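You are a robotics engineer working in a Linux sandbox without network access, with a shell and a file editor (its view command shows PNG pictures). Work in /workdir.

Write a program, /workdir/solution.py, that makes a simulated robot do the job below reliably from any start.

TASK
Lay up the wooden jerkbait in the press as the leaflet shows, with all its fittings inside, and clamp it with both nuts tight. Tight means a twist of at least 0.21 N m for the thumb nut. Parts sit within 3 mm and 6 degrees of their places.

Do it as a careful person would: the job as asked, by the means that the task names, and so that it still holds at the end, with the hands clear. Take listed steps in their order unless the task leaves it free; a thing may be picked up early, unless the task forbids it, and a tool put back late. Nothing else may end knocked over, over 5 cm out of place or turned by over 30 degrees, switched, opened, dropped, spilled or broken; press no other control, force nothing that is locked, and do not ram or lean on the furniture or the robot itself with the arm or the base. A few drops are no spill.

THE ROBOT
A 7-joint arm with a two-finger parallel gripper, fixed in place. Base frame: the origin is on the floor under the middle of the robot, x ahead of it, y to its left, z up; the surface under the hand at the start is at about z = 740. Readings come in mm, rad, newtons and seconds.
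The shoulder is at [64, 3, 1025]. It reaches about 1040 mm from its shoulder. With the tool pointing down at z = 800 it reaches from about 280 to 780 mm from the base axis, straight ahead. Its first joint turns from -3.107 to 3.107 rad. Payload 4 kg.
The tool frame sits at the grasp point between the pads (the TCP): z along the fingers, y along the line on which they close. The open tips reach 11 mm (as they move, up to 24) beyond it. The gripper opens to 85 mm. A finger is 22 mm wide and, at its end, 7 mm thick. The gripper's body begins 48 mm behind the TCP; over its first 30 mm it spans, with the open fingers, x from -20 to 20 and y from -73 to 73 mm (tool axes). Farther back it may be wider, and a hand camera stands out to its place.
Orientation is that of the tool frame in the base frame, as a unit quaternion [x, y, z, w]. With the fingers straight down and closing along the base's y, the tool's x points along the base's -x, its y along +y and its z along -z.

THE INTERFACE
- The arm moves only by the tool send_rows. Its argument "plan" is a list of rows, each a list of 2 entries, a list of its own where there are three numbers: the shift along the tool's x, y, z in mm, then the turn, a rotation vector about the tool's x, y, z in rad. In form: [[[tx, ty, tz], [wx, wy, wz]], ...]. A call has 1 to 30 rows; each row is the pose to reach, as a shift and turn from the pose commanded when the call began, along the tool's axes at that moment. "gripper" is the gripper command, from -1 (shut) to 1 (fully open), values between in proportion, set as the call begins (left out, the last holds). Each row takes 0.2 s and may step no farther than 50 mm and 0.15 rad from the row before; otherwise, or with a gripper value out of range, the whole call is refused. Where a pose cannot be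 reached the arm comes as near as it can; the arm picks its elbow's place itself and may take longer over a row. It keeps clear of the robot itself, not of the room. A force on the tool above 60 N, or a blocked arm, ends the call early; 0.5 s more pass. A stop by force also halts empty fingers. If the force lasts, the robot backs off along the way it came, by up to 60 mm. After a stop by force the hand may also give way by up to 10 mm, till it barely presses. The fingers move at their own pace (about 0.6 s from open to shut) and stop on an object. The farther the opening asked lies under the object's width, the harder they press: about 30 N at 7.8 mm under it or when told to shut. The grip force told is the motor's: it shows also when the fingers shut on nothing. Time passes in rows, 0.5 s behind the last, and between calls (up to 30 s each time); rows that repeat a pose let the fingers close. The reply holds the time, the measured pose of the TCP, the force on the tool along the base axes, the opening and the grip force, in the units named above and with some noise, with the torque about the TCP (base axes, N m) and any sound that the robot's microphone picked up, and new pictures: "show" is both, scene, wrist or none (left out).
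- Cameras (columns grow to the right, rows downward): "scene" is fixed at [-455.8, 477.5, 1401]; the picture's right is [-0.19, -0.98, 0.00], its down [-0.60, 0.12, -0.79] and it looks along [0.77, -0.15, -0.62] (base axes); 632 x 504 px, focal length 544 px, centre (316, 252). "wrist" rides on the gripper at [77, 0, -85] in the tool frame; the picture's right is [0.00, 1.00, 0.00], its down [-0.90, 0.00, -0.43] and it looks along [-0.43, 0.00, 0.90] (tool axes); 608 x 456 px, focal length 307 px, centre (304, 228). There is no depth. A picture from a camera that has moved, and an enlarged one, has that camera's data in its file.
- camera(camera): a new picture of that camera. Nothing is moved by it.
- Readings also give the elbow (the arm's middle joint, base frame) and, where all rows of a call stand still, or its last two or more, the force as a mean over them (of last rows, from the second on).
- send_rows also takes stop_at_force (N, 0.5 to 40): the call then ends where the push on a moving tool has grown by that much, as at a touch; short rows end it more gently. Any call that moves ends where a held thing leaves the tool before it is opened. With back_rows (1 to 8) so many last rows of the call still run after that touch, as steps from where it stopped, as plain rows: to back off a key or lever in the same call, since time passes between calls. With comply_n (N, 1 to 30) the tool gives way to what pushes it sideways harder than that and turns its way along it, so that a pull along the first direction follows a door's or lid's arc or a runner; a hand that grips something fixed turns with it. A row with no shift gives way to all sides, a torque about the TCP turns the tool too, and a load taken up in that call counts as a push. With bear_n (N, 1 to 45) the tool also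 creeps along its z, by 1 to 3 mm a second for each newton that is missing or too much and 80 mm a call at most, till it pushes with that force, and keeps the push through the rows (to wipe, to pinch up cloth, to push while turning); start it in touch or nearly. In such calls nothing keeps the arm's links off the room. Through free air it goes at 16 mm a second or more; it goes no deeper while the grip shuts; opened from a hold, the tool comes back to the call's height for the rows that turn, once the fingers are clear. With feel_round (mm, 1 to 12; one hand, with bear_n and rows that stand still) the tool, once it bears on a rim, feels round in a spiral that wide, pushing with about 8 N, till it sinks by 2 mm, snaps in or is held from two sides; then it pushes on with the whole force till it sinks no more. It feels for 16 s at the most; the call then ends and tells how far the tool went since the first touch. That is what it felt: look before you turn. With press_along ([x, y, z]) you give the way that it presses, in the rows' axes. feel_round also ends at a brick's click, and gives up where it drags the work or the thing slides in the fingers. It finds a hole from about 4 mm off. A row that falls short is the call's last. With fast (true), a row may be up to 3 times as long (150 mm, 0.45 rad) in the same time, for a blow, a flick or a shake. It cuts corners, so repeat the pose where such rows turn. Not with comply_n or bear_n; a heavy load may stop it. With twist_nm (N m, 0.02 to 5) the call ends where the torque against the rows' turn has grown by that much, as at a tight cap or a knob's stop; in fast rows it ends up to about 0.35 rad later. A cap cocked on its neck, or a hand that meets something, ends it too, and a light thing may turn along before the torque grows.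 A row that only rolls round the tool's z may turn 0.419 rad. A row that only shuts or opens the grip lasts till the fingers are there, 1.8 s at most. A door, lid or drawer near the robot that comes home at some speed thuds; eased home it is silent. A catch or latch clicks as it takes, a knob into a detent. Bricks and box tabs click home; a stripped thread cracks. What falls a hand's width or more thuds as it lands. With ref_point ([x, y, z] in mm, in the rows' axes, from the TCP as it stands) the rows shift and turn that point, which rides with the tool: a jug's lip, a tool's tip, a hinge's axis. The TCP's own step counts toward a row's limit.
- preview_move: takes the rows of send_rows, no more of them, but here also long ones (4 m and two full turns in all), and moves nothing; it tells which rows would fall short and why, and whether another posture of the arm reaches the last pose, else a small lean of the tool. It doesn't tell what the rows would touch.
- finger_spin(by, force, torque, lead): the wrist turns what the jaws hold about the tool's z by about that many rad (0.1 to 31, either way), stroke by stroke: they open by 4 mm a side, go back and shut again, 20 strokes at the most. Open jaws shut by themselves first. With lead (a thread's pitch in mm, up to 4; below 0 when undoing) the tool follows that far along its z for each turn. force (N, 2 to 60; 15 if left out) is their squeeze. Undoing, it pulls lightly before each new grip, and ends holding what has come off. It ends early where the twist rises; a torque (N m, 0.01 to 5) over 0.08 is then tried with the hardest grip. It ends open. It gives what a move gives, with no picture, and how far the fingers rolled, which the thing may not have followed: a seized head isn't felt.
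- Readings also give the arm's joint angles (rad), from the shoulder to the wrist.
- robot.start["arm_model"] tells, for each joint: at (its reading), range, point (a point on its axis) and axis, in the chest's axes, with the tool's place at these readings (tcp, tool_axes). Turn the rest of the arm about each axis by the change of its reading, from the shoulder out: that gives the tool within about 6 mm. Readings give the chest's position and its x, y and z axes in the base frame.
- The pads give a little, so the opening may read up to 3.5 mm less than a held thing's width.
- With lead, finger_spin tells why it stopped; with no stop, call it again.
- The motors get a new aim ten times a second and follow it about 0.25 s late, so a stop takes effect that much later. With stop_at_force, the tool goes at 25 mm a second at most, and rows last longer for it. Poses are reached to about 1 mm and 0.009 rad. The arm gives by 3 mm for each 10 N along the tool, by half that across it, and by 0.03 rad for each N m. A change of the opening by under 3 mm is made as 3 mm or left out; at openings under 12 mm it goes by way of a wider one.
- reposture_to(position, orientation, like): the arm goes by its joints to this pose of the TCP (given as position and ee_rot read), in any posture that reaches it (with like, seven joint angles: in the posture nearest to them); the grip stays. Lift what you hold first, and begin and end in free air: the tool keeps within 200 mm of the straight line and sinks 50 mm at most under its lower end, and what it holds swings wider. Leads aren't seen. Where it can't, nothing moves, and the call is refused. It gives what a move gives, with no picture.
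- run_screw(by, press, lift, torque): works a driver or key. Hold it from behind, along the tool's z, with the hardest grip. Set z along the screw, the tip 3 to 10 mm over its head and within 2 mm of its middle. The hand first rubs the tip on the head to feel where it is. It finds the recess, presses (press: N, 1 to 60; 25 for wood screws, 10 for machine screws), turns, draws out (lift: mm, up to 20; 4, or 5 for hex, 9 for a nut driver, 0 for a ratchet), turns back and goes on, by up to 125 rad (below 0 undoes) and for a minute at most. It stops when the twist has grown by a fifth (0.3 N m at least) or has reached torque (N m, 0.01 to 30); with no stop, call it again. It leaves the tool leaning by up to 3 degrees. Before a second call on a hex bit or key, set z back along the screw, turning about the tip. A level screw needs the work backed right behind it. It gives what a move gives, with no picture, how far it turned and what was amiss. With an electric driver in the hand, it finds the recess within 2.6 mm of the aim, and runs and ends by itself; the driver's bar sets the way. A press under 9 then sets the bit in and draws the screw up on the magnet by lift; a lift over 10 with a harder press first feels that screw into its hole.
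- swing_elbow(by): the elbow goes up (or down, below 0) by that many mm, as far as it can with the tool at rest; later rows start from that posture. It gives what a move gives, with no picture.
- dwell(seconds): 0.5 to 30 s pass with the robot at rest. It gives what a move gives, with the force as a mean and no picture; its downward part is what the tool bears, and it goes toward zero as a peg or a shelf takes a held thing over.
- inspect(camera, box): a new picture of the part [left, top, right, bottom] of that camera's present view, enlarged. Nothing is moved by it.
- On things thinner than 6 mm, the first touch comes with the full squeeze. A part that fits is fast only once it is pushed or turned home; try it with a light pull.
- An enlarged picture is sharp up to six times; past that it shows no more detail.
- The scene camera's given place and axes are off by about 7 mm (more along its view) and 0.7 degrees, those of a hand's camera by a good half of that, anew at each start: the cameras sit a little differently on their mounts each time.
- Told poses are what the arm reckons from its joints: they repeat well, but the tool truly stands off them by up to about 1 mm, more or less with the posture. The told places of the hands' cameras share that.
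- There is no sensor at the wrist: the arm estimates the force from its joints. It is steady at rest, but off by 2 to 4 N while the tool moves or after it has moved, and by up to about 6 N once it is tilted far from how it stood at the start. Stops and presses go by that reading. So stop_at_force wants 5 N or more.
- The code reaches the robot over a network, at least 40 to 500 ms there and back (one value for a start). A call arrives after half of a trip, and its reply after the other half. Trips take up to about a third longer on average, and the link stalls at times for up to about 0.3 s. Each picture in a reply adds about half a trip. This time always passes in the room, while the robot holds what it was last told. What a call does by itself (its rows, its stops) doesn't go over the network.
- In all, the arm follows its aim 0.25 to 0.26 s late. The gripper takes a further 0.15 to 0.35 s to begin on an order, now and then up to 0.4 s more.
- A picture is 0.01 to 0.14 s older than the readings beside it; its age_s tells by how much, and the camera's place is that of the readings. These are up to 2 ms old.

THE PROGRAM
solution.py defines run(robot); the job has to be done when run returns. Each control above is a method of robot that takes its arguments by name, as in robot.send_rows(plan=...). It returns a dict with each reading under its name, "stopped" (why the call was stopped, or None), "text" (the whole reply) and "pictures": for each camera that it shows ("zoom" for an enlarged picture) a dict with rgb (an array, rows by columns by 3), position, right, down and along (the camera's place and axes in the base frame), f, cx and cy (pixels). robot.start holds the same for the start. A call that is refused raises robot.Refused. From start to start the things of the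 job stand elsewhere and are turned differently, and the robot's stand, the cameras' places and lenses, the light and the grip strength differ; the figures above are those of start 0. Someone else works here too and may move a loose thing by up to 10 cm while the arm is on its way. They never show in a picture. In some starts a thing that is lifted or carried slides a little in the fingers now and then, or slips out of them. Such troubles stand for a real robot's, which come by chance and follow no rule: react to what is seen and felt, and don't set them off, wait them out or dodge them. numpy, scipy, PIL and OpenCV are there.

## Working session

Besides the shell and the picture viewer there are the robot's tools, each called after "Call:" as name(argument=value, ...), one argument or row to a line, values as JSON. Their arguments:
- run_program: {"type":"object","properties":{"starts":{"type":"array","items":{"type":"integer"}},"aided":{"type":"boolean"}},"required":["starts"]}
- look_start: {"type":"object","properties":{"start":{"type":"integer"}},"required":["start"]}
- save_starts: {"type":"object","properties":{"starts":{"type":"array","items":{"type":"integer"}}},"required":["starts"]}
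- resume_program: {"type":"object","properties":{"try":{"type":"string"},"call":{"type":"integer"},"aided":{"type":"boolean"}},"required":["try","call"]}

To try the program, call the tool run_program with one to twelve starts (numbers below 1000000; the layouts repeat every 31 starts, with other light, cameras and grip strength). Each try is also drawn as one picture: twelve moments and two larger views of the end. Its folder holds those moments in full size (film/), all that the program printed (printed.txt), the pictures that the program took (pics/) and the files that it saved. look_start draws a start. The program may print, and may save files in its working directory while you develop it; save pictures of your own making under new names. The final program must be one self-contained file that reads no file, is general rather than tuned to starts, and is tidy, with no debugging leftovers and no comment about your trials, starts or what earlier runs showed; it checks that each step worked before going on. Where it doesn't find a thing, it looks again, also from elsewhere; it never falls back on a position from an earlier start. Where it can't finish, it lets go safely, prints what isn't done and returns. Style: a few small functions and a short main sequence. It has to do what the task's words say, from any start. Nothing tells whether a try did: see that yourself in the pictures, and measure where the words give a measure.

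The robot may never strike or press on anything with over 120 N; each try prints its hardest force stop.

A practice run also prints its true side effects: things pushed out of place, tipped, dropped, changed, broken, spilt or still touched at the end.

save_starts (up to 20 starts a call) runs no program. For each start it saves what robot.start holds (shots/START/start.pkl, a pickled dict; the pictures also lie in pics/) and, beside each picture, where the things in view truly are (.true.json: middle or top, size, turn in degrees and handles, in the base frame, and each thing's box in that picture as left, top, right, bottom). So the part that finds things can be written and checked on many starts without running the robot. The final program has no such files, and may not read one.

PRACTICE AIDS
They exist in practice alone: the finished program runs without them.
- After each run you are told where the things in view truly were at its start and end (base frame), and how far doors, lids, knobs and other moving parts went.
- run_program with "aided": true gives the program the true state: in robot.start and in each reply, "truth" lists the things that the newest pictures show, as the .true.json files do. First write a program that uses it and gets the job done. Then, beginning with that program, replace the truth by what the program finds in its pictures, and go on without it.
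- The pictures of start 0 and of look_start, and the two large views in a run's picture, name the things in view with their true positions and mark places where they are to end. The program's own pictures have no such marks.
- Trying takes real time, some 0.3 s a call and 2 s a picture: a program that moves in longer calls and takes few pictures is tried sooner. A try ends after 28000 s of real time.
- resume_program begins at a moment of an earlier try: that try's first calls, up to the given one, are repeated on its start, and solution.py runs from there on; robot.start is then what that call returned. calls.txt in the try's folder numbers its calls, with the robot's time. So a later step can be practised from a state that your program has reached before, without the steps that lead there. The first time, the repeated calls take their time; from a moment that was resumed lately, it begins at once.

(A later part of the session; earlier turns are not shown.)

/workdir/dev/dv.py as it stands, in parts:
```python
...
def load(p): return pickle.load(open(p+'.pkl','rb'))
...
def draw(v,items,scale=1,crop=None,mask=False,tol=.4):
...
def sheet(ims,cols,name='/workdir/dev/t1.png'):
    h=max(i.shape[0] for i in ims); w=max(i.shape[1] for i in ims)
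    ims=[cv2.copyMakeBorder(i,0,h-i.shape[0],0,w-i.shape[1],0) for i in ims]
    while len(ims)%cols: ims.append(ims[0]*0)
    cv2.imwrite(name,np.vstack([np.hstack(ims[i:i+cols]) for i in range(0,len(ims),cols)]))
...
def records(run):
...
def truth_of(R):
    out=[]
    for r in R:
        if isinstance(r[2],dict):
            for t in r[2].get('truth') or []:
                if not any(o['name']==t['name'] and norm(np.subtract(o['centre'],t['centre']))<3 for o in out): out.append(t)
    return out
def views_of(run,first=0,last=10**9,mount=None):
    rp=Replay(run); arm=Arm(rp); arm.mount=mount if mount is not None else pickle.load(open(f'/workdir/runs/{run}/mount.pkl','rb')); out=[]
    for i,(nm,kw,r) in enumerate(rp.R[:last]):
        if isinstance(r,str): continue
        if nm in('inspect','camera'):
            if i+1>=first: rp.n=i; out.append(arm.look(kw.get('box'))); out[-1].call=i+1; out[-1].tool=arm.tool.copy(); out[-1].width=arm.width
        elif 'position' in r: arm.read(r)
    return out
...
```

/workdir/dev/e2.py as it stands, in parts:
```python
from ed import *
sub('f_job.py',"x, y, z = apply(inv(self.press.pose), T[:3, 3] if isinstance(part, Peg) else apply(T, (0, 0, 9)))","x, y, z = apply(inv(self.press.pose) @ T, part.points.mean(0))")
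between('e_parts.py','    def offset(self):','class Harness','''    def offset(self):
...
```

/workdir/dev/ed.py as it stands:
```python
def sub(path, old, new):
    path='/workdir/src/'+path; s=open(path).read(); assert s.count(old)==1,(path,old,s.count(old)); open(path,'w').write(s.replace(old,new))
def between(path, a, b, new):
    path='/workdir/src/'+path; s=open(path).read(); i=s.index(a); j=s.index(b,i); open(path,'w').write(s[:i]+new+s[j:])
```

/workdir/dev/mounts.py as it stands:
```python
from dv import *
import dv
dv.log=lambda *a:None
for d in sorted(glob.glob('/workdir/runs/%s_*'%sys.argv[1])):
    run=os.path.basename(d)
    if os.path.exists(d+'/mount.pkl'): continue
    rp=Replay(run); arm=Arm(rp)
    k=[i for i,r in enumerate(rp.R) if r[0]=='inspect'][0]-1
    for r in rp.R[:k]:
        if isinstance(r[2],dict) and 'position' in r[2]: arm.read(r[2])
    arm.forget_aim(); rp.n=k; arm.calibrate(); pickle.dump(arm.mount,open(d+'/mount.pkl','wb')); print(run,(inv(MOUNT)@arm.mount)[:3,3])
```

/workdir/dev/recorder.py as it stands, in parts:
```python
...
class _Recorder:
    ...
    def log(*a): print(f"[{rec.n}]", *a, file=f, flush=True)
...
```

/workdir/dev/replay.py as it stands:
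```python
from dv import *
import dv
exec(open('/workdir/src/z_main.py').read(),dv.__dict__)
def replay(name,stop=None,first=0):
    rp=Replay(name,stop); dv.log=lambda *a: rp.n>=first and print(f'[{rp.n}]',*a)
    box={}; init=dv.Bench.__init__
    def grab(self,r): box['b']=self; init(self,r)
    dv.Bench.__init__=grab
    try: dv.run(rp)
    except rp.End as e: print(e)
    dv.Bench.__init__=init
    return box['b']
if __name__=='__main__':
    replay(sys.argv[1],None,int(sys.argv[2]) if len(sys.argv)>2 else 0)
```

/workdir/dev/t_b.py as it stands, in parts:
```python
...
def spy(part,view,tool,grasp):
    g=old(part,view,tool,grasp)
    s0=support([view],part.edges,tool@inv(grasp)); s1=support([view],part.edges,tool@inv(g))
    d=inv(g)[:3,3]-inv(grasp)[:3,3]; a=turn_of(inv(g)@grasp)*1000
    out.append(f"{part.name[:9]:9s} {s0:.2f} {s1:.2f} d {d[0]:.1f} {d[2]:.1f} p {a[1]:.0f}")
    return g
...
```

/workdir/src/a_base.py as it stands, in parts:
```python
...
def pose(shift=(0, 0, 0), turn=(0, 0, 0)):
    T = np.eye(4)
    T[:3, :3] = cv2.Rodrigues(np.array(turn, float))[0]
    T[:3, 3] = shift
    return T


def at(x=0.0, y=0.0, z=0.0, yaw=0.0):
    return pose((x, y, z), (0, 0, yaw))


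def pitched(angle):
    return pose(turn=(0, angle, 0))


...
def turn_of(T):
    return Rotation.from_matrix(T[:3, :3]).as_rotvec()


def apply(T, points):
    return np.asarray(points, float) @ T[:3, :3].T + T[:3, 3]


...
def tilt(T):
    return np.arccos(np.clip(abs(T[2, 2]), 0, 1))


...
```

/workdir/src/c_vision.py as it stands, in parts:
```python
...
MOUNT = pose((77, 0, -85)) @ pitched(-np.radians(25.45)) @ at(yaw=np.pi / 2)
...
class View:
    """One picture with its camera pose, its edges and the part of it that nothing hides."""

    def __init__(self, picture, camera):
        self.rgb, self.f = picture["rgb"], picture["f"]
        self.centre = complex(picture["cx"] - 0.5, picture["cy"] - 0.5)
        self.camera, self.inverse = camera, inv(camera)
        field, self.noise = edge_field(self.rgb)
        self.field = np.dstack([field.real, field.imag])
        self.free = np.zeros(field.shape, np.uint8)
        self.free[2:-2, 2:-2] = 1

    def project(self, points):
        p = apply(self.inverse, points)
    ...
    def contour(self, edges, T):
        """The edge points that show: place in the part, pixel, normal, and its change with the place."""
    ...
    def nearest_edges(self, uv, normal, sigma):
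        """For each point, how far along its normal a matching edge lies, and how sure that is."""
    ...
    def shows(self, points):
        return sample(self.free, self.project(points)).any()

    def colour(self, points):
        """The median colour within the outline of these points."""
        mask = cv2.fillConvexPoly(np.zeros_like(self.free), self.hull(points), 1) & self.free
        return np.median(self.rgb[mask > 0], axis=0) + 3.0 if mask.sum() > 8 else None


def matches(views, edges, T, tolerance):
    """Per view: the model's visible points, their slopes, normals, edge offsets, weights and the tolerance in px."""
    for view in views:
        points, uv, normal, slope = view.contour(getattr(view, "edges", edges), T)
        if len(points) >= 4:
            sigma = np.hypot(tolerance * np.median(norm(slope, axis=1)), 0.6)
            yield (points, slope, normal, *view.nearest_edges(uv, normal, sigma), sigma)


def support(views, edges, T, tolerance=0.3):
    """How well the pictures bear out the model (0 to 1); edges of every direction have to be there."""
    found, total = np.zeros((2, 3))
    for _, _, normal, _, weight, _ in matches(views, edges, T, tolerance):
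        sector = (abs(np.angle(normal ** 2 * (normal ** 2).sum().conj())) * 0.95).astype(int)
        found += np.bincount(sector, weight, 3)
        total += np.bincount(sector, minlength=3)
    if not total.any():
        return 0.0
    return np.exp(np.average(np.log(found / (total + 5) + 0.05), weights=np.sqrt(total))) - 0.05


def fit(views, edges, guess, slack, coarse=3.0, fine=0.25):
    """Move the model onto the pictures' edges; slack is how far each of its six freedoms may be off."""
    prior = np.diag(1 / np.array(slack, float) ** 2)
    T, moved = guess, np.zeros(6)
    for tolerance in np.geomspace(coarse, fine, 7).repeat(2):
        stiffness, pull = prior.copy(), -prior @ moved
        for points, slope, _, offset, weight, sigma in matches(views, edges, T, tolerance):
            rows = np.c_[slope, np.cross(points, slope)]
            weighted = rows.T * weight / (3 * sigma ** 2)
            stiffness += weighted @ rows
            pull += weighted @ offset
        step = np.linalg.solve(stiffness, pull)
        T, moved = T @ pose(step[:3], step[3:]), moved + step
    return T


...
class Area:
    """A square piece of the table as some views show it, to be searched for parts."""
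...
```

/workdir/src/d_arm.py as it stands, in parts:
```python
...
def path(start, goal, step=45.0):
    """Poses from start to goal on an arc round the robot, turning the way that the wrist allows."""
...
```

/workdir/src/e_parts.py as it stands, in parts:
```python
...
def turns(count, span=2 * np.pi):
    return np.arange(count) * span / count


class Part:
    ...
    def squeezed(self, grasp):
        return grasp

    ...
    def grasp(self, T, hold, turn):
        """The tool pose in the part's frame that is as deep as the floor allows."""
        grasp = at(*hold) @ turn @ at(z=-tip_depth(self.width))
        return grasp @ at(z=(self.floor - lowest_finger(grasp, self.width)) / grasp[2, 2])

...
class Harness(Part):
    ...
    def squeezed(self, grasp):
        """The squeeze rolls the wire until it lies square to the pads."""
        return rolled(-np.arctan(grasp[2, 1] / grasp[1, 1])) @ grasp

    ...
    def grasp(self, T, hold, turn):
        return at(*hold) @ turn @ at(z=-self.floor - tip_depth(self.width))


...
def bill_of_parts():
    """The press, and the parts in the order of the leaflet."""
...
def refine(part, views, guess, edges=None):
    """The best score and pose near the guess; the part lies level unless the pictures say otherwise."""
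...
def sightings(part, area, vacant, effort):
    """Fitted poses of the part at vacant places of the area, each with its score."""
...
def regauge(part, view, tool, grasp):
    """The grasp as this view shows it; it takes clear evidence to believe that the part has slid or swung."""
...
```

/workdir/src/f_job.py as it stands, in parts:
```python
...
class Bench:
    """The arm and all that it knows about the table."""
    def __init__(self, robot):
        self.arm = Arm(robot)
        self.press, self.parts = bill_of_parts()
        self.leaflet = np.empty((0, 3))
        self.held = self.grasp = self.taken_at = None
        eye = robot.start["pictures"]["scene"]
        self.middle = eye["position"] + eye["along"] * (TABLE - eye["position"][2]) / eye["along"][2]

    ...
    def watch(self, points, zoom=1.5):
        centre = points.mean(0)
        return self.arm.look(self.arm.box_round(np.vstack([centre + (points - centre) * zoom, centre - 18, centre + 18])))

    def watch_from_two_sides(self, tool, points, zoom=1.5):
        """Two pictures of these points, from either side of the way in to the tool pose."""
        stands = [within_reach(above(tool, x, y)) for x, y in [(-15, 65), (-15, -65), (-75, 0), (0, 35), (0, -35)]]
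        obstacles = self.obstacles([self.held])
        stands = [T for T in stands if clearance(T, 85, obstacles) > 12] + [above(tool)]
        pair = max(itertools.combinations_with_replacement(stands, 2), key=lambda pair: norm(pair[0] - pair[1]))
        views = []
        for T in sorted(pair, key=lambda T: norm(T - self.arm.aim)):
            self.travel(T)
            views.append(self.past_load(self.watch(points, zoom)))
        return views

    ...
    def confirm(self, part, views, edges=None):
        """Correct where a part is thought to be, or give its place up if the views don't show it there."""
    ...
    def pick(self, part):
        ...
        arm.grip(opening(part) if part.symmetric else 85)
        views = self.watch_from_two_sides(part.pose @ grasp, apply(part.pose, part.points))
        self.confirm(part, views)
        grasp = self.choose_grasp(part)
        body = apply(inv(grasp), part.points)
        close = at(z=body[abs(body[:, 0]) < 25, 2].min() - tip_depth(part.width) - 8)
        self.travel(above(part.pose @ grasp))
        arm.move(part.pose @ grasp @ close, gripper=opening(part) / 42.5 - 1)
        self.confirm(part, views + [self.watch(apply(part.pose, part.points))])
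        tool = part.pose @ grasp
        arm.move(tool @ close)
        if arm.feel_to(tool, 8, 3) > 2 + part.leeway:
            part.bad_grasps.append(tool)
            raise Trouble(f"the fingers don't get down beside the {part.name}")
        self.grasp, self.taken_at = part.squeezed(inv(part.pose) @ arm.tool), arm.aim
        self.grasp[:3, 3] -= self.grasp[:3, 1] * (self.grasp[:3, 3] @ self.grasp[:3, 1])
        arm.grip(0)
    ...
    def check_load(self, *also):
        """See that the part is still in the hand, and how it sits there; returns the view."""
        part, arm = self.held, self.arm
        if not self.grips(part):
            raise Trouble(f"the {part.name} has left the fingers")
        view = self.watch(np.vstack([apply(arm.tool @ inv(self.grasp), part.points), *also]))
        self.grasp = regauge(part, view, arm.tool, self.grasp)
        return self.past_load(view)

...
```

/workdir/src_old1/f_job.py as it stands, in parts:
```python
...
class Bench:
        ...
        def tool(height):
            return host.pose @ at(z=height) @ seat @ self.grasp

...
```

View /workdir/dev/t1.png

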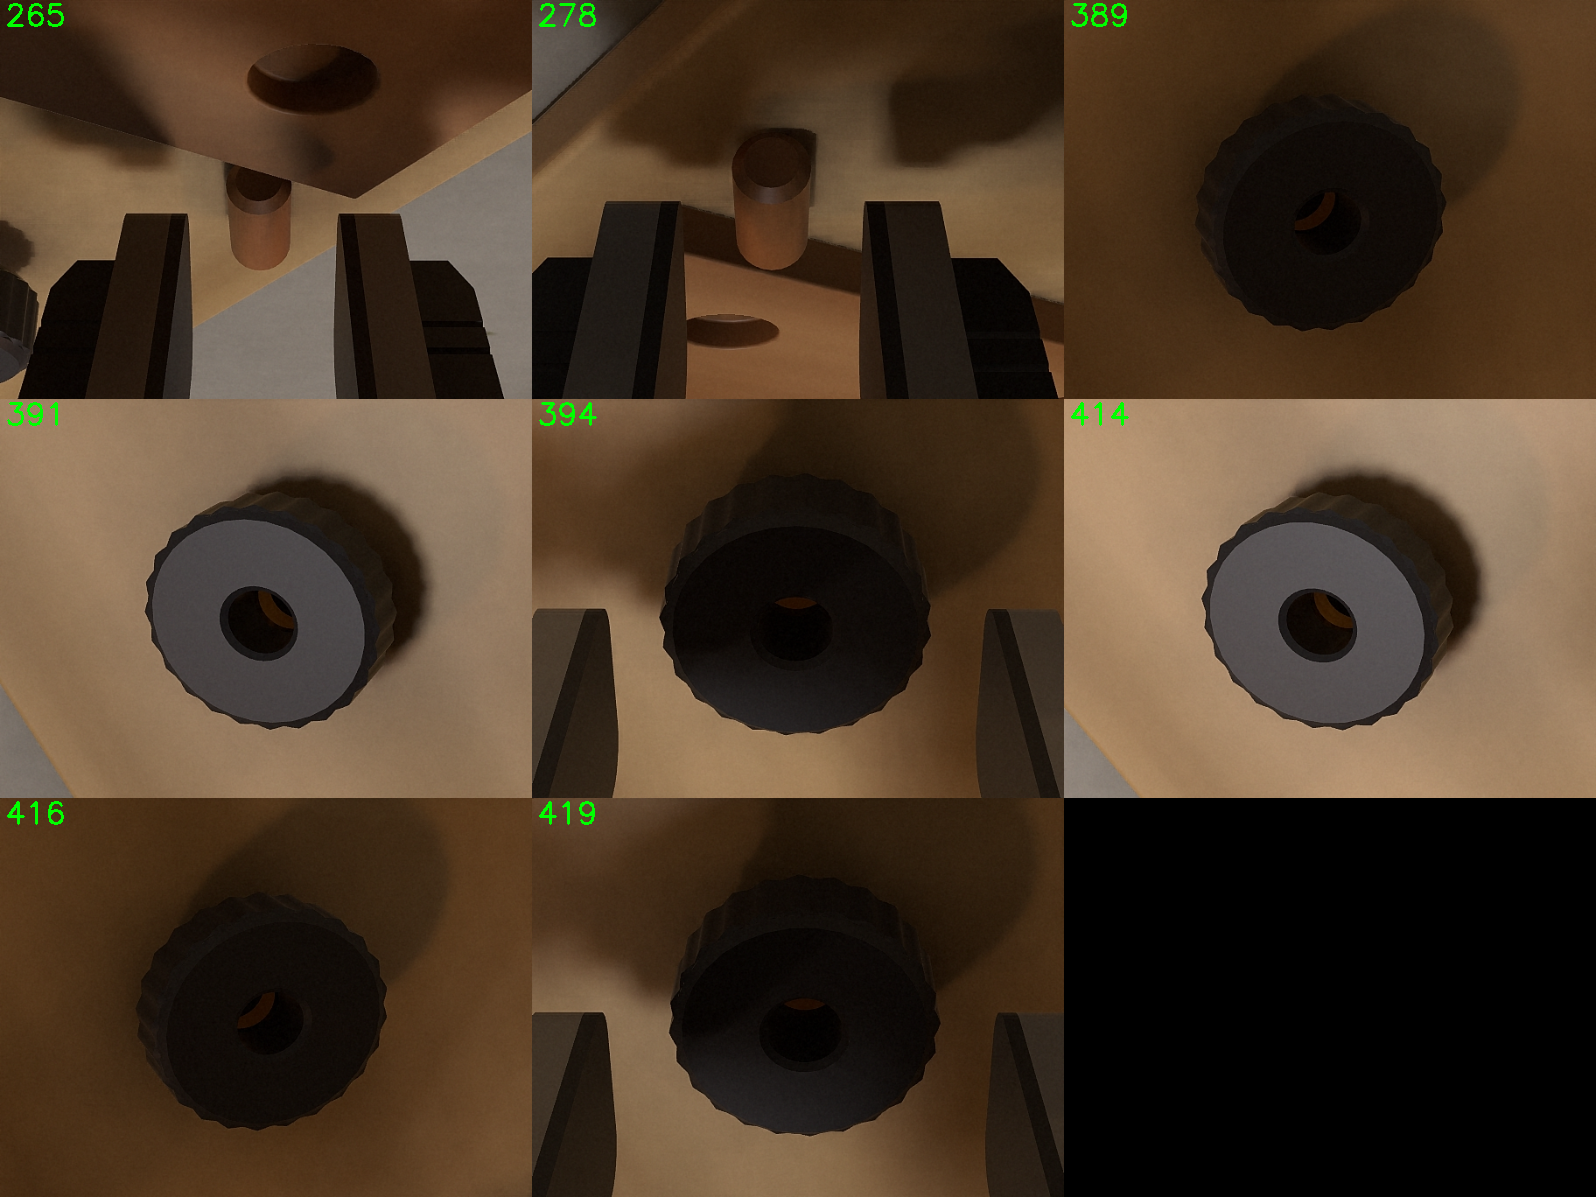

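```bash
cd /workdir/dev && cat > e3.py <<'E'
from ed import *
# --- nearer views count more
between('c_vision.py','def matches(','def support(','''def matches(views, edges, T, tolerance):
    """Per view: the view, the model's visible points, their slopes, normals, edge offsets, weights and the tolerance in px."""
    for view in views:
        points, uv, normal, slope = view.contour(getattr(view, "edges", edges), T)
        if len(points) >= 4:
            sigma = np.hypot(tolerance * np.median(norm(slope, axis=1)), 0.6)
            yield (view, points, slope, normal, *view.nearest_edges(uv, normal, sigma), sigma)


''')
sub('c_vision.py',"for _, _, normal, _, weight, _ in matches(","for _, _, _, normal, _, weight, _ in matches(")
sub('c_vision.py',"for points, slope, _, offset, weight, sigma in matches(","for view, points, slope, _, offset, weight, sigma in matches(")
sub('c_vision.py',"weighted = rows.T * weight / (3 * sigma ** 2)","weighted = rows.T * weight * view.trust / (3 * sigma ** 2)")
sub('c_vision.py','''that nothing hides."""

''','''that nothing hides."""

    trust = 1.0

''')
sub('f_job.py',"""    def watch_from_two_sides(""","""    def close_up(self, points):
        \"\"\"A picture from where the fingers are about to act; the camera's errors cancel there, so it counts most.\"\"\"
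        view = self.watch(points)
        view.trust = 8.0
        return view

    def watch_from_two_sides(""")
sub('f_job.py',"self.confirm(part, views + [self.watch(apply(part.pose, part.points))])","self.confirm(part, views + [self.close_up(apply(part.pose, part.points))])")
sub('f_job.py',"view = self.watch(np.vstack([apply(arm.tool @ inv(self.grasp), part.points), *also]))","view = self.close_up(np.vstack([apply(arm.tool @ inv(self.grasp), part.points), *also]))")
sub('f_job.py',"self.grasp = regauge(part, view, arm.tool, self.grasp)","self.grasp = part.squeezed(regauge(part, view, arm.tool, self.grasp))")
E
python3 e3.py; cat > t_d.py <<'E'
from replay import *
import dv
old=dv.Bench.locate_host
def spy(self,part,views):
    if len(views)==3:
        P=[]
        for t in (1,8,40):
            views[-1].trust=t; P.append(refine(part.host,views,part.host.pose,part.landmarks)[1]@part.seat)
        views[-1].trust=8
        out.append(f"{part.name[:9]:9s} "+' '.join(str((inv(self.arm.tool)[:3,:3]@(p[:3,3]-P[0][:3,3]))[:2].round(1)) for p in P[1:]))
    return old(self,part,views)
dv.Bench.locate_host=spy
for run in sys.argv[1:]:
    out=[]; b=replay(run,int(os.environ.get('STOP',400)),first=10**9); print(run); print('\n'.join(' | '.join(out[i:i+4]) for i in range(0,len(out),4)))
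E
(STOP=104 python3 t_d.py 017_start36 018_start39 > /tmp/o1;  python3 t_d.py 018_start37 >> /tmp/o1 &  python3 t_d.py 018_start42 018_start38 > /tmp/o2; wait); cat /tmp/o1 /tmp/o2
cat > t_e.py <<'E'
from dv import *
V=views_of('018_start39',288,342,mount=pickle.load(open('/workdir/runs/018_start39/mount.pkl','rb')))
press,parts=bill_of_parts(); p=parts[5]; c=np.array([412.5,363,746.])
vs=[v for v in V if v.shows(c[None])]
T=max((fit(vs,p.edges,at(*c,y)@pitched(np.pi/2),p.slack,2) for y in turns(12,np.pi)),key=lambda T:support(vs,p.edges,T))
for v in vs:
    col=v.colour(apply(T,p.points/2)); print(v.call,round(support([v],p.edges,T,.25),2),col,np.log(col[0]/col[1]).round(2))
sheet([draw(v,[(p.edges,T)],crop=(c,70)) for v in vs[:8]],4)
E
python3 mounts.py 018 >/dev/null; python3 t_e.py
```

```text
end
017_start36
grooved h [-1.3 -1. ] [-0.3 -1.5] | wire harn [-0.1 -0.2] [-0.1 -0.3]
end
018_start39
grooved h [-0.2 -0.1] [-0.1 -0.9] | wire harn [ 0.3 -0.2] [ 0.5 -0.2]
diverged at 136: inspect vs send_rows
018_start37
grooved h [-0.1 -0. ] [-0.1 -0.1] | wire harn [0. 0.] [0. 0.] | medium we [-0.  0.] [-0.1  0. ]
diverged at 137: inspect vs send_rows
018_start42
grooved h [-4.   0.4] [-4.   0.6] | wire harn [0.1 0.1] [0.1 0.1] | medium we [-0.  -0.1] [-0.2 -0.1]
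diverged at 165: inspect vs send_rows
018_start38
grooved h [-0.2  0.1] [0.3 0.3] | wire harn [0.2 0. ] [0.2 0. ] | medium we [-0. -0.] [-0.1 -0. ] | large wei [-0. -0.] [-0. -0.]
290 0.31 [206.   73.   69.5] 1.04
297 0.33 [224.  79.  75.] 1.04
301 0.46 [188.  65.  63.] 1.06
312 0.33 [210.  64.  57.] 1.19
316 0.42 [223.  78.  73.] 1.05
327 0.3 [176.  48.  39.] 1.3
332 0.31 [220.  74.  68.] 1.09
335 0.38 [234.   70.5  60.5] 1.2
340 0.31 [208.  53.  43.] 1.37
```

View /workdir/dev/t1.png

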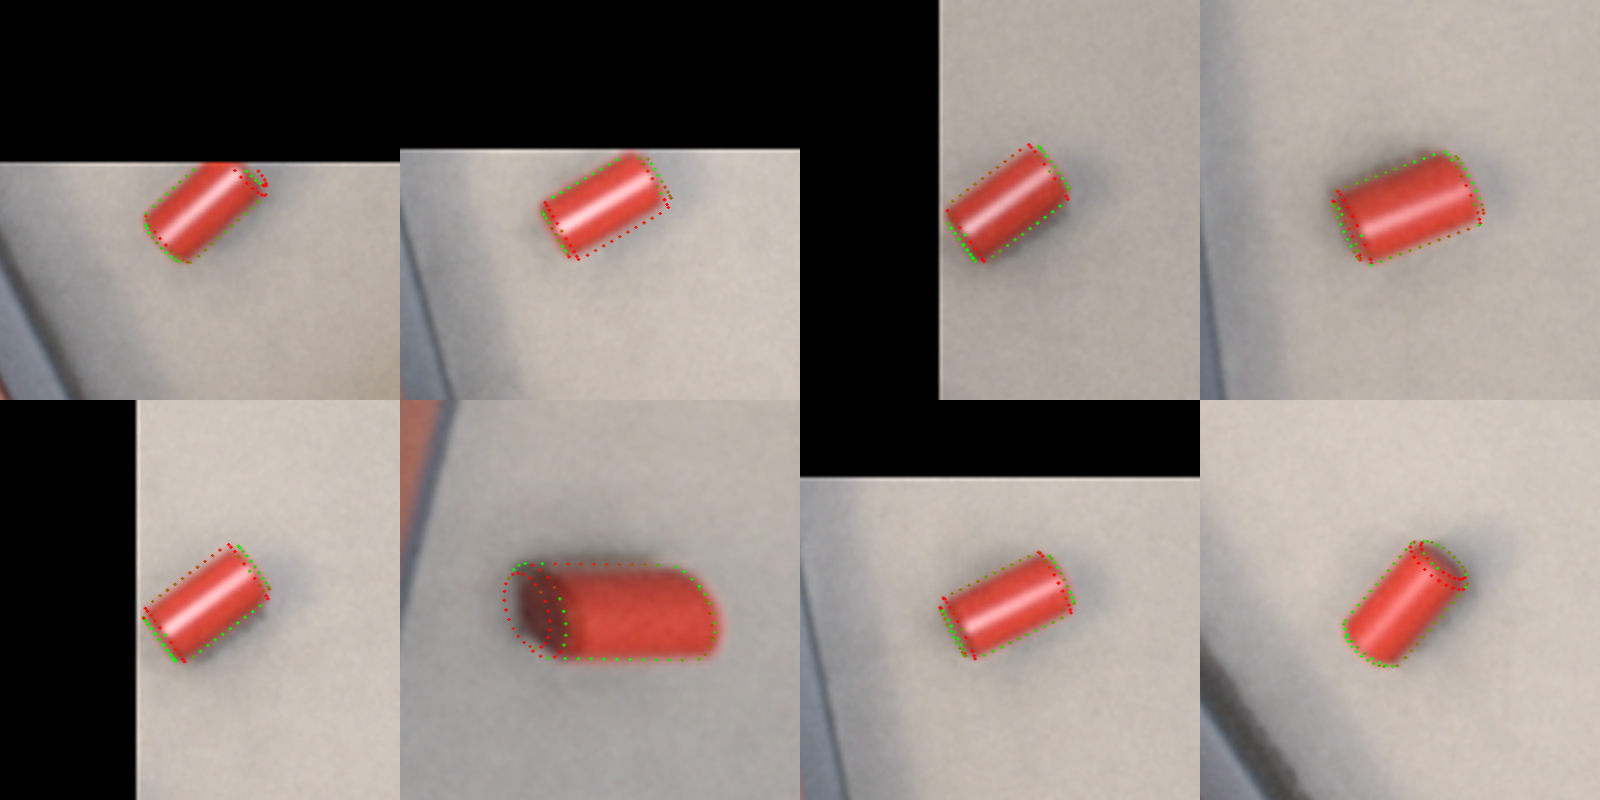

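```bash
cd /workdir/dev && cat > e4.py <<'E'
from ed import *
between('c_vision.py','def matches(','def support(','''def matches(views, edges, T, tolerance):
    """Per view: the model's visible points, their slopes, normals, edge offsets, weights and the tolerance in px."""
    for view in views:
        points, uv, normal, slope = view.contour(getattr(view, "edges", edges), T)
        if len(points) >= 4:
            sigma = np.hypot(tolerance * np.median(norm(slope, axis=1)), 0.6)
            yield (points, slope, normal, *view.nearest_edges(uv, normal, sigma), sigma)


''')
sub('c_vision.py',"for _, _, _, normal, _, weight, _ in matches(","for _, _, normal, _, weight, _ in matches(")
sub('c_vision.py',"for view, points, slope, _, offset, weight, sigma in matches(","for points, slope, _, offset, weight, sigma in matches(")
sub('c_vision.py',"weight * view.trust /","weight /")
sub('c_vision.py',"    trust = 1.0\n\n","")
between('f_job.py',"    def close_up(","    def watch_from_two_sides(","")
sub('f_job.py',"[self.close_up(","[self.watch(")
sub('f_job.py',"view = self.close_up(","view = self.watch(")
E
python3 e4.py; cat > t_f.py <<'E'
from replay import *
import dv
ims=[]
for run in ('018_start39','017_start36'):
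    b=replay(run,101,first=10**9); H=b.parts[1]; G=b.parts[0]
    V=views_of(run,95,101,mount=b.arm.mount); v=V[-1]
    T=v.tool@inv(b.grasp); print('wire in host',(inv(G.pose)@T)[:3,3],turn_of(inv(G.pose)@T)*1000,'grasp',b.grasp[:3,3], 'mount',(inv(MOUNT)@b.arm.mount)[:3,3])
    for x in (-46,-10):
        ims.append(draw(v,[(G.edges,G.pose),(H.edges,T)],crop=(apply(G.pose,(x if G.pose[:3,0]@v.tool[:3,0]<0 else -x+10,-5,5)),50)))
    s,R=records(run); 
    for c in (100,102,103,104):
        r=R[c-1][2]; P=pose(r['position'],Rotation.from_quat(r['ee_rot']).as_rotvec()); T=inv(G.pose)@P@inv(b.grasp); print(c,T[:3,3],turn_of(T)*1000)
    for v in views_of(run,106,109,mount=b.arm.mount): ims.append(draw(v,[(G.edges,G.pose)],crop=(apply(G.pose,(0,-5,0)),90)))
sheet(ims,4)
E
python3 t_f.py
```

```text
end
wire in host [0.57 0.09 9.04] [74.27  2.79  1.97] grasp [ 2.38  0.13 20.49] mount [ 0.73 -2.63  7.07]
100 [0.58 0.05 9.03] [71.98  2.12  2.16]
102 [ 0.68 -0.34  5.4 ] [46.48  0.04  2.17]
103 [-0.16  0.21  4.3 ] [48.13 -1.07  2.17]
104 [-0.28  0.19  4.7 ] [49.25  0.58  2.17]
end
wire in host [-1.34 -0.14  9.45] [21.26 25.28 -0.49] grasp [ 2.48  0.07 20.52] mount [ 0.87 -0.92  3.43]
100 [-1.31 -0.18  9.45] [19.27 23.73  1.17]
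102 [-0.78  0.86  4.92] [11.88 48.07 -7.78]
103 [-0.72  0.77  4.82] [11.88 48.07 -7.78]
104 [-1.03  0.69  4.02] [11.88 48.07 -7.78]
```

View /workdir/dev/t1.png

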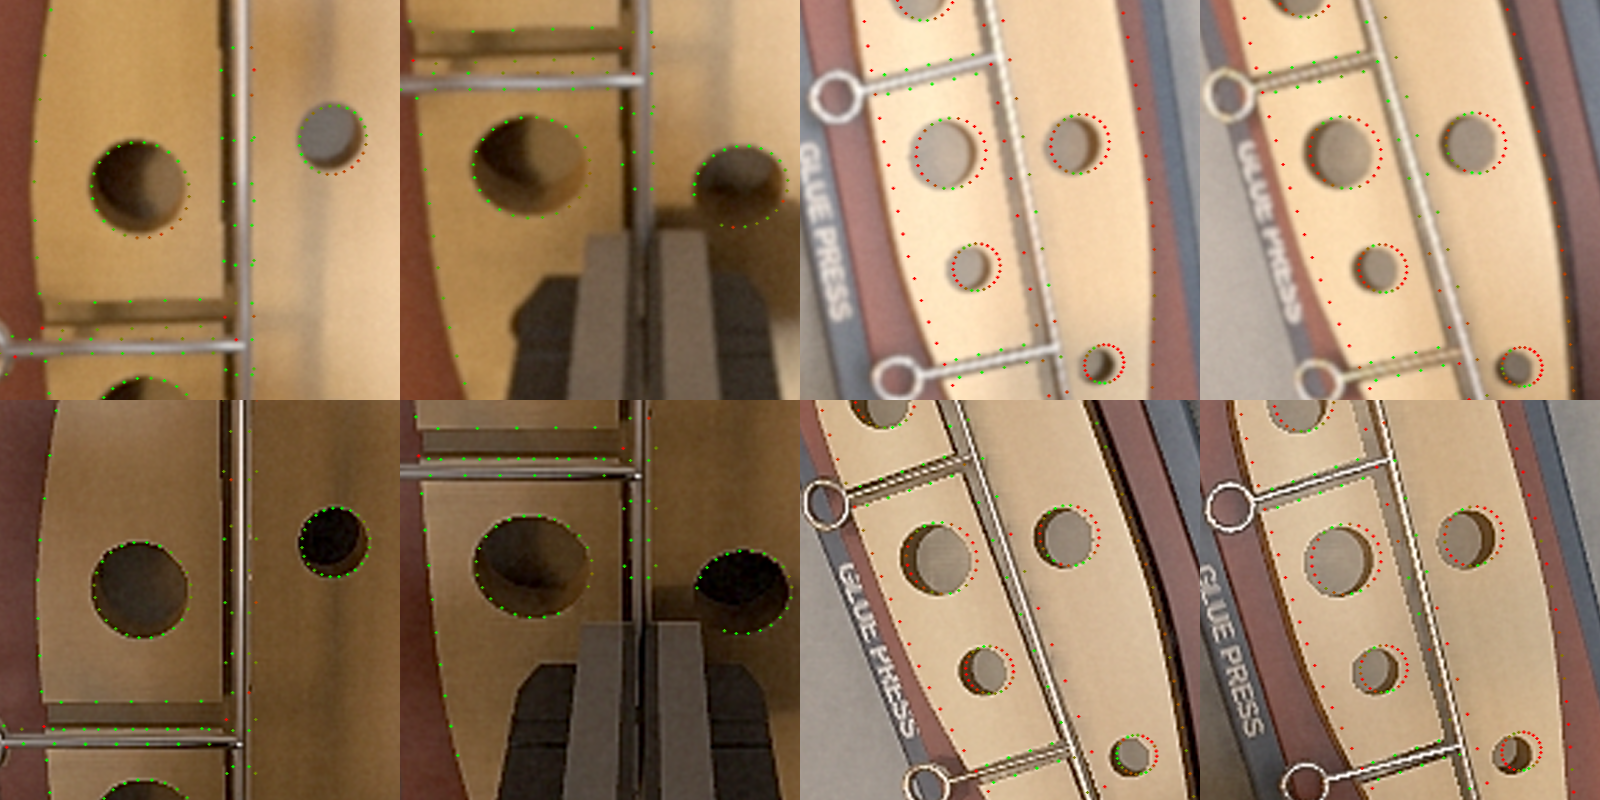

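```bash
cd /workdir/dev && cat > t_g.py <<'E'
from dv import *
import dv
dv.log=lambda *a:None
KEY={'medium weight':'medium lead','large weight':'large lead','small weight':'small lead','rattle':'rattle','head dowel':'dowel','head nut':'nut'}
def study(run,first,last,centre=None,names=KEY):
    s,R=records(run); tr=truth_of([(0,0,s)]+R[:55]) if centre is None else truth_of(R[first-2:last])
    V=views_of(run,first,last); press,parts=bill_of_parts()
    c=centre if centre is not None else np.mean([t['centre'] for t in tr if 'lead' in t['name'] or 'dowel' in t['name'] or 'nut' in t['name']],0)
    A=Area(V,c,280,1.0); out=[]
    for p in parts:
        if p.name not in names: continue
        for _,T in sightings(p,A,lambda *a:True,2):
            vs=[v for v in V if v.shows(apply(T,p.points[::7]))]
            if not vs: continue
            m=apply(T,p.points.mean(0)); near=[t for t in tr if norm(m-t['centre'])<6]
            true=any(KEY[p.name] in t['name'] and norm(m-t['centre'])<4.5 for t in near)
            own=[fit([v],p.edges,T,(.7,.7,.7,.005,.005,.001),1.0) for v in vs]
            n=np.array([len(v.contour(p.edges,T)[0]) for v in vs])+1e-6
            core=apply(T,(p.points+p.points.mean(0))/2); cols=[c for c in (v.colour(core) for v in vs) if c is not None]
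            out.append(dict(run=run,name=p.name,true=true,near=[t['name'] for t in near],m=m,nv=len(vs),a=support(vs,p.edges,T,.25),c=support(vs,p.edges,T,.5),b=np.average([support([v],p.edges,t,.25) for v,t in zip(vs,own)],weights=n),cols=cols,tint=p.tint,tilt=tilt(T)))
    return out
if __name__=='__main__':
    k=int(sys.argv[1]); runs=sorted(os.path.basename(d) for d in glob.glob('/workdir/runs/01[78]_*'))[k::2]; O=[]
    for run in runs: O+=study(run,22,51)
    if k: O+=study('018_start39',288,302,np.array([415,383,750.]),['rattle'])
    else: O+=study('018_start50',125,139,np.array([606,211,750.]),['medium weight'])+study('018_start50',157,171,np.array([531,294,750.]),['medium weight'])
    pickle.dump(O,open(f'/tmp/study{k}.pkl','wb'))
E
export OMP_NUM_THREADS=1; time (python3 t_g.py 0 & python3 t_g.py 1; wait)
cat > t_h.py <<'E'
from dv import *
O=load('/tmp/study0')+load('/tmp/study1')
def pen(o,how):
    if not o['cols']: return 0
    C=np.array(o['cols']); t=np.log(C[:,0]/C[:,1])
    x={'med':np.median(t),'bright':t[C[:,1].argmax()],'min':t[abs(t-o['tint']).argmin()]}[how]
    return max(abs(x-o['tint'])-.1-.15*o['tint'],0)
for key in 'abc':
  for how in ('med','min'):
    S=lambda o:(o[key]-pen(o,how))*(1 if o['nv']>1 else .7)
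    tr={};fa={};wr={}
    for o in O:
        if o['true']: k=(o['run'],o['name'],tuple((o['m']/15).round())); k=next((q for q in tr if q[:2]==k[:2] and norm(np.subtract(q[2],k[2]))<2),k); tr[k]=max(tr.get(k,0),S(o))
        elif not o['near']: k=(o['run'],o['name']); fa[k]=max(fa.get(k,0),S(o))
        elif not any(o['name'][-4:] in n and (o['name'][:4] in n or 'head' in o['name']) or o['name']=='rattle' and 'rattle' in n for n in o['near']): k=(o['run'],o['name']); wr[k]=max(wr.get(k,0),S(o))
    print(key,how,'true',len(tr),np.sort(list(tr.values()))[:6],np.median(list(tr.values())).round(2),'false',np.sort(list(fa.values()))[-6:],'wrong',np.sort(list(wr.values()))[-4:])
print(sorted(tr.items(),key=lambda e:e[1])[:4]); print(sorted(fa.items(),key=lambda e:-e[1])[:6])
E
python3 t_h.py
```

```text
a med true 146 [0.3  0.36 0.38 0.39 0.47 0.47] 0.61 false [0.53 0.55 0.57 0.57 0.57 0.58] wrong [0.49 0.49 0.49 0.5 ]
a min true 146 [0.3  0.39 0.47 0.48 0.49 0.5 ] 0.62 false [0.53 0.55 0.57 0.57 0.57 0.58] wrong [0.49 0.49 0.49 0.5 ]
b med true 146 [0.29 0.31 0.33 0.38 0.41 0.45] 0.59 false [0.49 0.5  0.51 0.52 0.52 0.53] wrong [0.45 0.45 0.46 0.47]
b min true 146 [0.29 0.38 0.41 0.46 0.47 0.47] 0.6 false [0.49 0.5  0.51 0.52 0.52 0.53] wrong [0.45 0.45 0.46 0.47]
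c med true 146 [0.39 0.45 0.47 0.49 0.55 0.57] 0.71 false [0.62 0.63 0.64 0.65 0.66 0.68] wrong [0.59 0.59 0.59 0.6 ]
c min true 146 [0.39 0.49 0.55 0.57 0.58 0.59] 0.72 false [0.62 0.63 0.64 0.65 0.66 0.68] wrong [0.59 0.59 0.59 0.6 ]
[(('018_start36', 'head nut', (np.float64(43.0), np.float64(12.0), np.float64(51.0))), np.float64(0.3903999828303383)), (('018_start39', 'rattle', (np.float64(27.0), np.float64(24.0), np.float64(50.0))), np.float64(0.48530823156908837)), (('017_start58', 'large weight', (np.float64(36.0), np.float64(13.0), np.float64(50.0))), np.float64(0.5524462135207282)), (('018_start50', 'medium weight', (np.float64(39.0), np.float64(12.0), np.float64(50.0))), np.float64(0.5749285611644432))]
[(('018_start41', 'small weight'), np.float64(0.6767099688411128)), (('018_start42', 'small weight'), np.float64(0.6648691143082174)), (('018_start34', 'small weight'), np.float64(0.6483027937014463)), (('018_start50', 'small weight'), np.float64(0.6402262350056396)), (('018_start37', 'small weight'), np.float64(0.6295837321913775)), (('018_start50', 'medium weight'), np.float64(0.6212022689007367))]
real	3m12.980s
user	6m19.126s
sys	0m2.369s
```

```bash
cd /workdir/dev && cat >> t_h.py <<'E'
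print()
S=lambda o:(o['a']-pen(o,'min'))*(1 if o['nv']>1 else .7)
P={}
seen=set()
for o in sorted(O,key=lambda o:-S(o)):
    if o['near'] or S(o)<.36: continue
    if o['run'] not in P:
        t=[t for t in records(o['run'])[0]['truth'] if 'press' in t['name']][0]; P[o['run']]=at(*t['centre'][:2],772,np.radians(t['yaw']))
    q=apply(inv(P[o['run']]),o['m']); stud=abs(abs(q[0])-135)<10 and abs(q[1])<10
    k=(o['run'],tuple((q/12).round()))
    if not stud and k not in seen: print(o['run'],o['name'],round(S(o),2),q.round(),round(o['tilt'],1),o['nv']); seen.add(k)
for o in sorted(O,key=lambda o:-S(o)):
    if o['near'] and not o['true'] and S(o)>.42 and (o['run'],o['name'],o['near'][0]) not in seen: seen.add((o['run'],o['name'],o['near'][0])); print('W',o['run'],o['name'],o['near'],round(S(o),2))
E
python3 t_h.py | tail -n +9 | head -50
```

```text
018_start41 small weight 0.58 [-200.  326.  -24.] 0.2 5
018_start41 small weight 0.58 [-203.  324.   -8.] 0.3 4
018_start34 small weight 0.57 [ 396. -117.  -31.] 0.2 4
018_start50 medium weight 0.57 [-10.  15.   5.] 0.3 2
018_start42 small weight 0.57 [ 262. -268.  -31.] 0.2 4
018_start50 small weight 0.55 [-305.  203.  -30.] 0.2 4
018_start50 medium weight 0.54 [-7. 14. -9.] 0.3 2
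018_start41 medium weight 0.53 [-202.  254.  -27.] 0.1 4
018_start37 small weight 0.53 [ 137. -336.  -30.] 0.2 4
018_start38 large weight 0.51 [  12. -287.  -28.] 0.1 8
018_start32 small weight 0.51 [132. 398. -30.] 0.2 6
018_start50 medium weight 0.51 [ 35. -36. -13.] 0.2 3
018_start41 small weight 0.5 [-196.  321.  -18.] 0.8 5
018_start42 small weight 0.5 [ 258. -141.  -26.] 0.1 4
018_start42 large weight 0.5 [ 199. -123.  -26.] 0.1 7
017_start50 medium weight 0.5 [-280.  197.  -26.] 1.0 5
018_start50 medium weight 0.49 [-45. -13.  -8.] 0.2 3
017_start50 small weight 0.49 [-305.  203.  -28.] 0.2 4
018_start50 medium weight 0.48 [-285.  198.  -26.] 1.0 4
017_start35 large weight 0.48 [163. 277. -27.] 0.2 8
018_start41 small weight 0.48 [-195.  322.  -24.] 0.7 4
017_start50 medium weight 0.47 [-286.  199.  -26.] 0.9 4
018_start41 medium weight 0.47 [-182.  315.  -24.] 1.0 4
017_start35 medium weight 0.47 [305. 301. -25.] 1.6 7
018_start42 small weight 0.47 [ 181. -182.  -26.] 0.2 5
018_start50 medium weight 0.47 [-272.  195.  -26.] 1.0 5
018_start39 large weight 0.47 [-126.  410.   -4.] 0.1 2
017_start40 large weight 0.47 [ 325. -152.    7.] 0.2 2
017_start49 medium weight 0.47 [ 93. 283. -28.] 0.7 4
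018_start50 medium weight 0.47 [-108.    1.  -10.] 0.1 3
017_start49 medium weight 0.47 [ 96. 268. -23.] 1.0 3
018_start37 small weight 0.46 [ 133. -332.  -27.] 1.4 5
018_start37 medium weight 0.46 [ 122. -323.  -25.] 1.0 5
018_start32 large weight 0.46 [ 21. 286. -27.] 0.2 6
017_start50 small weight 0.46 [-309.  204.  -25.] 0.7 4
018_start50 medium weight 0.46 [-27. -36. -13.] 0.1 3
017_start40 medium weight 0.46 [  52. -268.  -26.] 0.1 8
018_start49 large weight 0.45 [-13. 171. -26.] 0.2 8
018_start50 small weight 0.45 [-307.  201.  -10.] 0.2 4
017_start40 large weight 0.45 [274. -40.   4.] 0.3 2
017_start44 large weight 0.45 [ 21. 202. -27.] 0.1 7
018_start50 medium weight 0.45 [-199.   98.    6.] 0.1 2
017_start40 large weight 0.45 [ 331. -148.   -5.] 0.1 2
018_start39 large weight 0.45 [-127.  410.   -6.] 0.1 2
018_start49 small weight 0.45 [-21. 232. -26.] 0.0 6
017_start49 large weight 0.45 [-13. 171. -27.] 0.2 8
018_start34 medium weight 0.45 [ 400. -113.  -25.] 0.7 4
018_start37 medium weight 0.45 [ 148. -264.  -27.] 0.1 5
017_start50 small weight 0.45 [-286.  198.  -27.] 1.0 4Exception ignored on flushing sys.stdout:
BrokenPipeError: [Errno 32] Broken pipe
```

```bash
cd /workdir/dev && cat > t_h.py <<'E'
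from dv import *
O=load('/tmp/study0')+load('/tmp/study1')
R={'medium weight':5.8,'large weight':7,'small weight':4.7,'rattle':5.8,'head dowel':4}
O=[o for o in O if o['m'][2]-(10*np.cos(o['tilt'])+R[o['name']]*np.sin(o['tilt']) if o['name'] in R else 11)>737]
def pen(o,how):
    if not o['cols'] or 'nut' in o['name']: return 0
    C=np.array(o['cols']); t=np.log(C[:,0]/C[:,1]); P=np.maximum(abs(t-o['tint'])-.1-.15*o['tint'],0)
    return {'med':max(abs(np.median(t)-o['tint'])-.1-.15*o['tint'],0),'min':P.min(),'q':np.quantile(P,.3)}[how]
for key in 'ac':
  for how in ('med','q','min'):
    S=lambda o:(o[key]-pen(o,how))*(1 if o['nv']>1 else .7)
    tr={};fa={};wr={}
    for o in O:
        if o['true']: k=(o['run'],o['name'],tuple((o['m']/15).round())); k=next((q for q in tr if q[:2]==k[:2] and norm(np.subtract(q[2],k[2]))<2),k); tr[k]=max(tr.get(k,0),S(o))
        elif not o['near']: k=(o['run'],o['name']); fa[k]=max(fa.get(k,(0,)),(S(o),tuple(o['m'].round().tolist()),o['nv']))
        elif not any(o['name'][-4:] in n and (o['name'][:4] in n or 'head' in o['name']) or o['name']=='rattle' and 'rattle' in n for n in o['near']): k=(o['run'],o['name']); wr[k]=max(wr.get(k,0),S(o))
    print(key,how,'true',len(tr),np.sort(list(tr.values()))[:7],'false',np.sort([v[0] for v in fa.values()])[-9:],'wrong',np.sort(list(wr.values()))[-3:])
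    if (key,how)==('a','q'):
        for k,v in sorted(tr.items(),key=lambda e:e[1])[:4]: print('  T',k[:2],round(v,2))
        for k,v in sorted(fa.items(),key=lambda e:-e[1][0])[:9]: print('  F',k,round(v[0],2),v[1:])
E
python3 t_h.py
```

```text
a med true 146 [0.3  0.36 0.38 0.39 0.47 0.47 0.48] false [0.47 0.47 0.47 0.47 0.47 0.47 0.48 0.57 0.58] wrong [0.49 0.49 0.5 ]
a q true 146 [0.3  0.39 0.47 0.48 0.49 0.5  0.5 ] false [0.47 0.47 0.47 0.47 0.47 0.47 0.48 0.57 0.58] wrong [0.49 0.49 0.5 ]
  T ('018_start36', 'head nut') 0.3
  T ('018_start39', 'rattle') 0.39
  T ('017_start58', 'large weight') 0.47
  T ('018_start39', 'head nut') 0.48
  F ('018_start41', 'small weight') 0.58 ((490.0, 23.0, 764.0), 4)
  F ('018_start50', 'medium weight') 0.57 ((382.0, 307.0, 777.0), 2)
  F ('018_start41', 'medium weight') 0.48 ((484.0, 26.0, 754.0), 5)
  F ('017_start50', 'small weight') 0.47 ((504.0, 6.0, 745.0), 5)
  F ('018_start42', 'small weight') 0.47 ((504.0, 167.0, 748.0), 4)
  F ('017_start35', 'medium weight') 0.47 ((497.0, 196.0, 747.0), 7)
  F ('018_start39', 'large weight') 0.47 ((794.0, 421.0, 768.0), 2)
  F ('017_start40', 'large weight') 0.47 ((770.0, 453.0, 779.0), 2)
  F ('017_start49', 'medium weight') 0.47 ((481.0, 87.0, 749.0), 3)
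a min true 146 [0.3  0.39 0.47 0.48 0.49 0.5  0.5 ] false [0.47 0.47 0.47 0.47 0.47 0.47 0.48 0.57 0.58] wrong [0.49 0.49 0.5 ]
c med true 146 [0.39 0.45 0.47 0.49 0.55 0.57 0.57] false [0.54 0.54 0.55 0.55 0.56 0.56 0.57 0.62 0.65] wrong [0.59 0.59 0.6 ]
c q true 146 [0.39 0.49 0.55 0.57 0.58 0.59 0.6 ] false [0.54 0.54 0.55 0.55 0.56 0.56 0.57 0.62 0.65] wrong [0.59 0.59 0.6 ]
c min true 146 [0.39 0.49 0.55 0.57 0.58 0.59 0.6 ] false [0.54 0.54 0.55 0.55 0.56 0.56 0.57 0.62 0.65] wrong [0.59 0.59 0.6 ]
```

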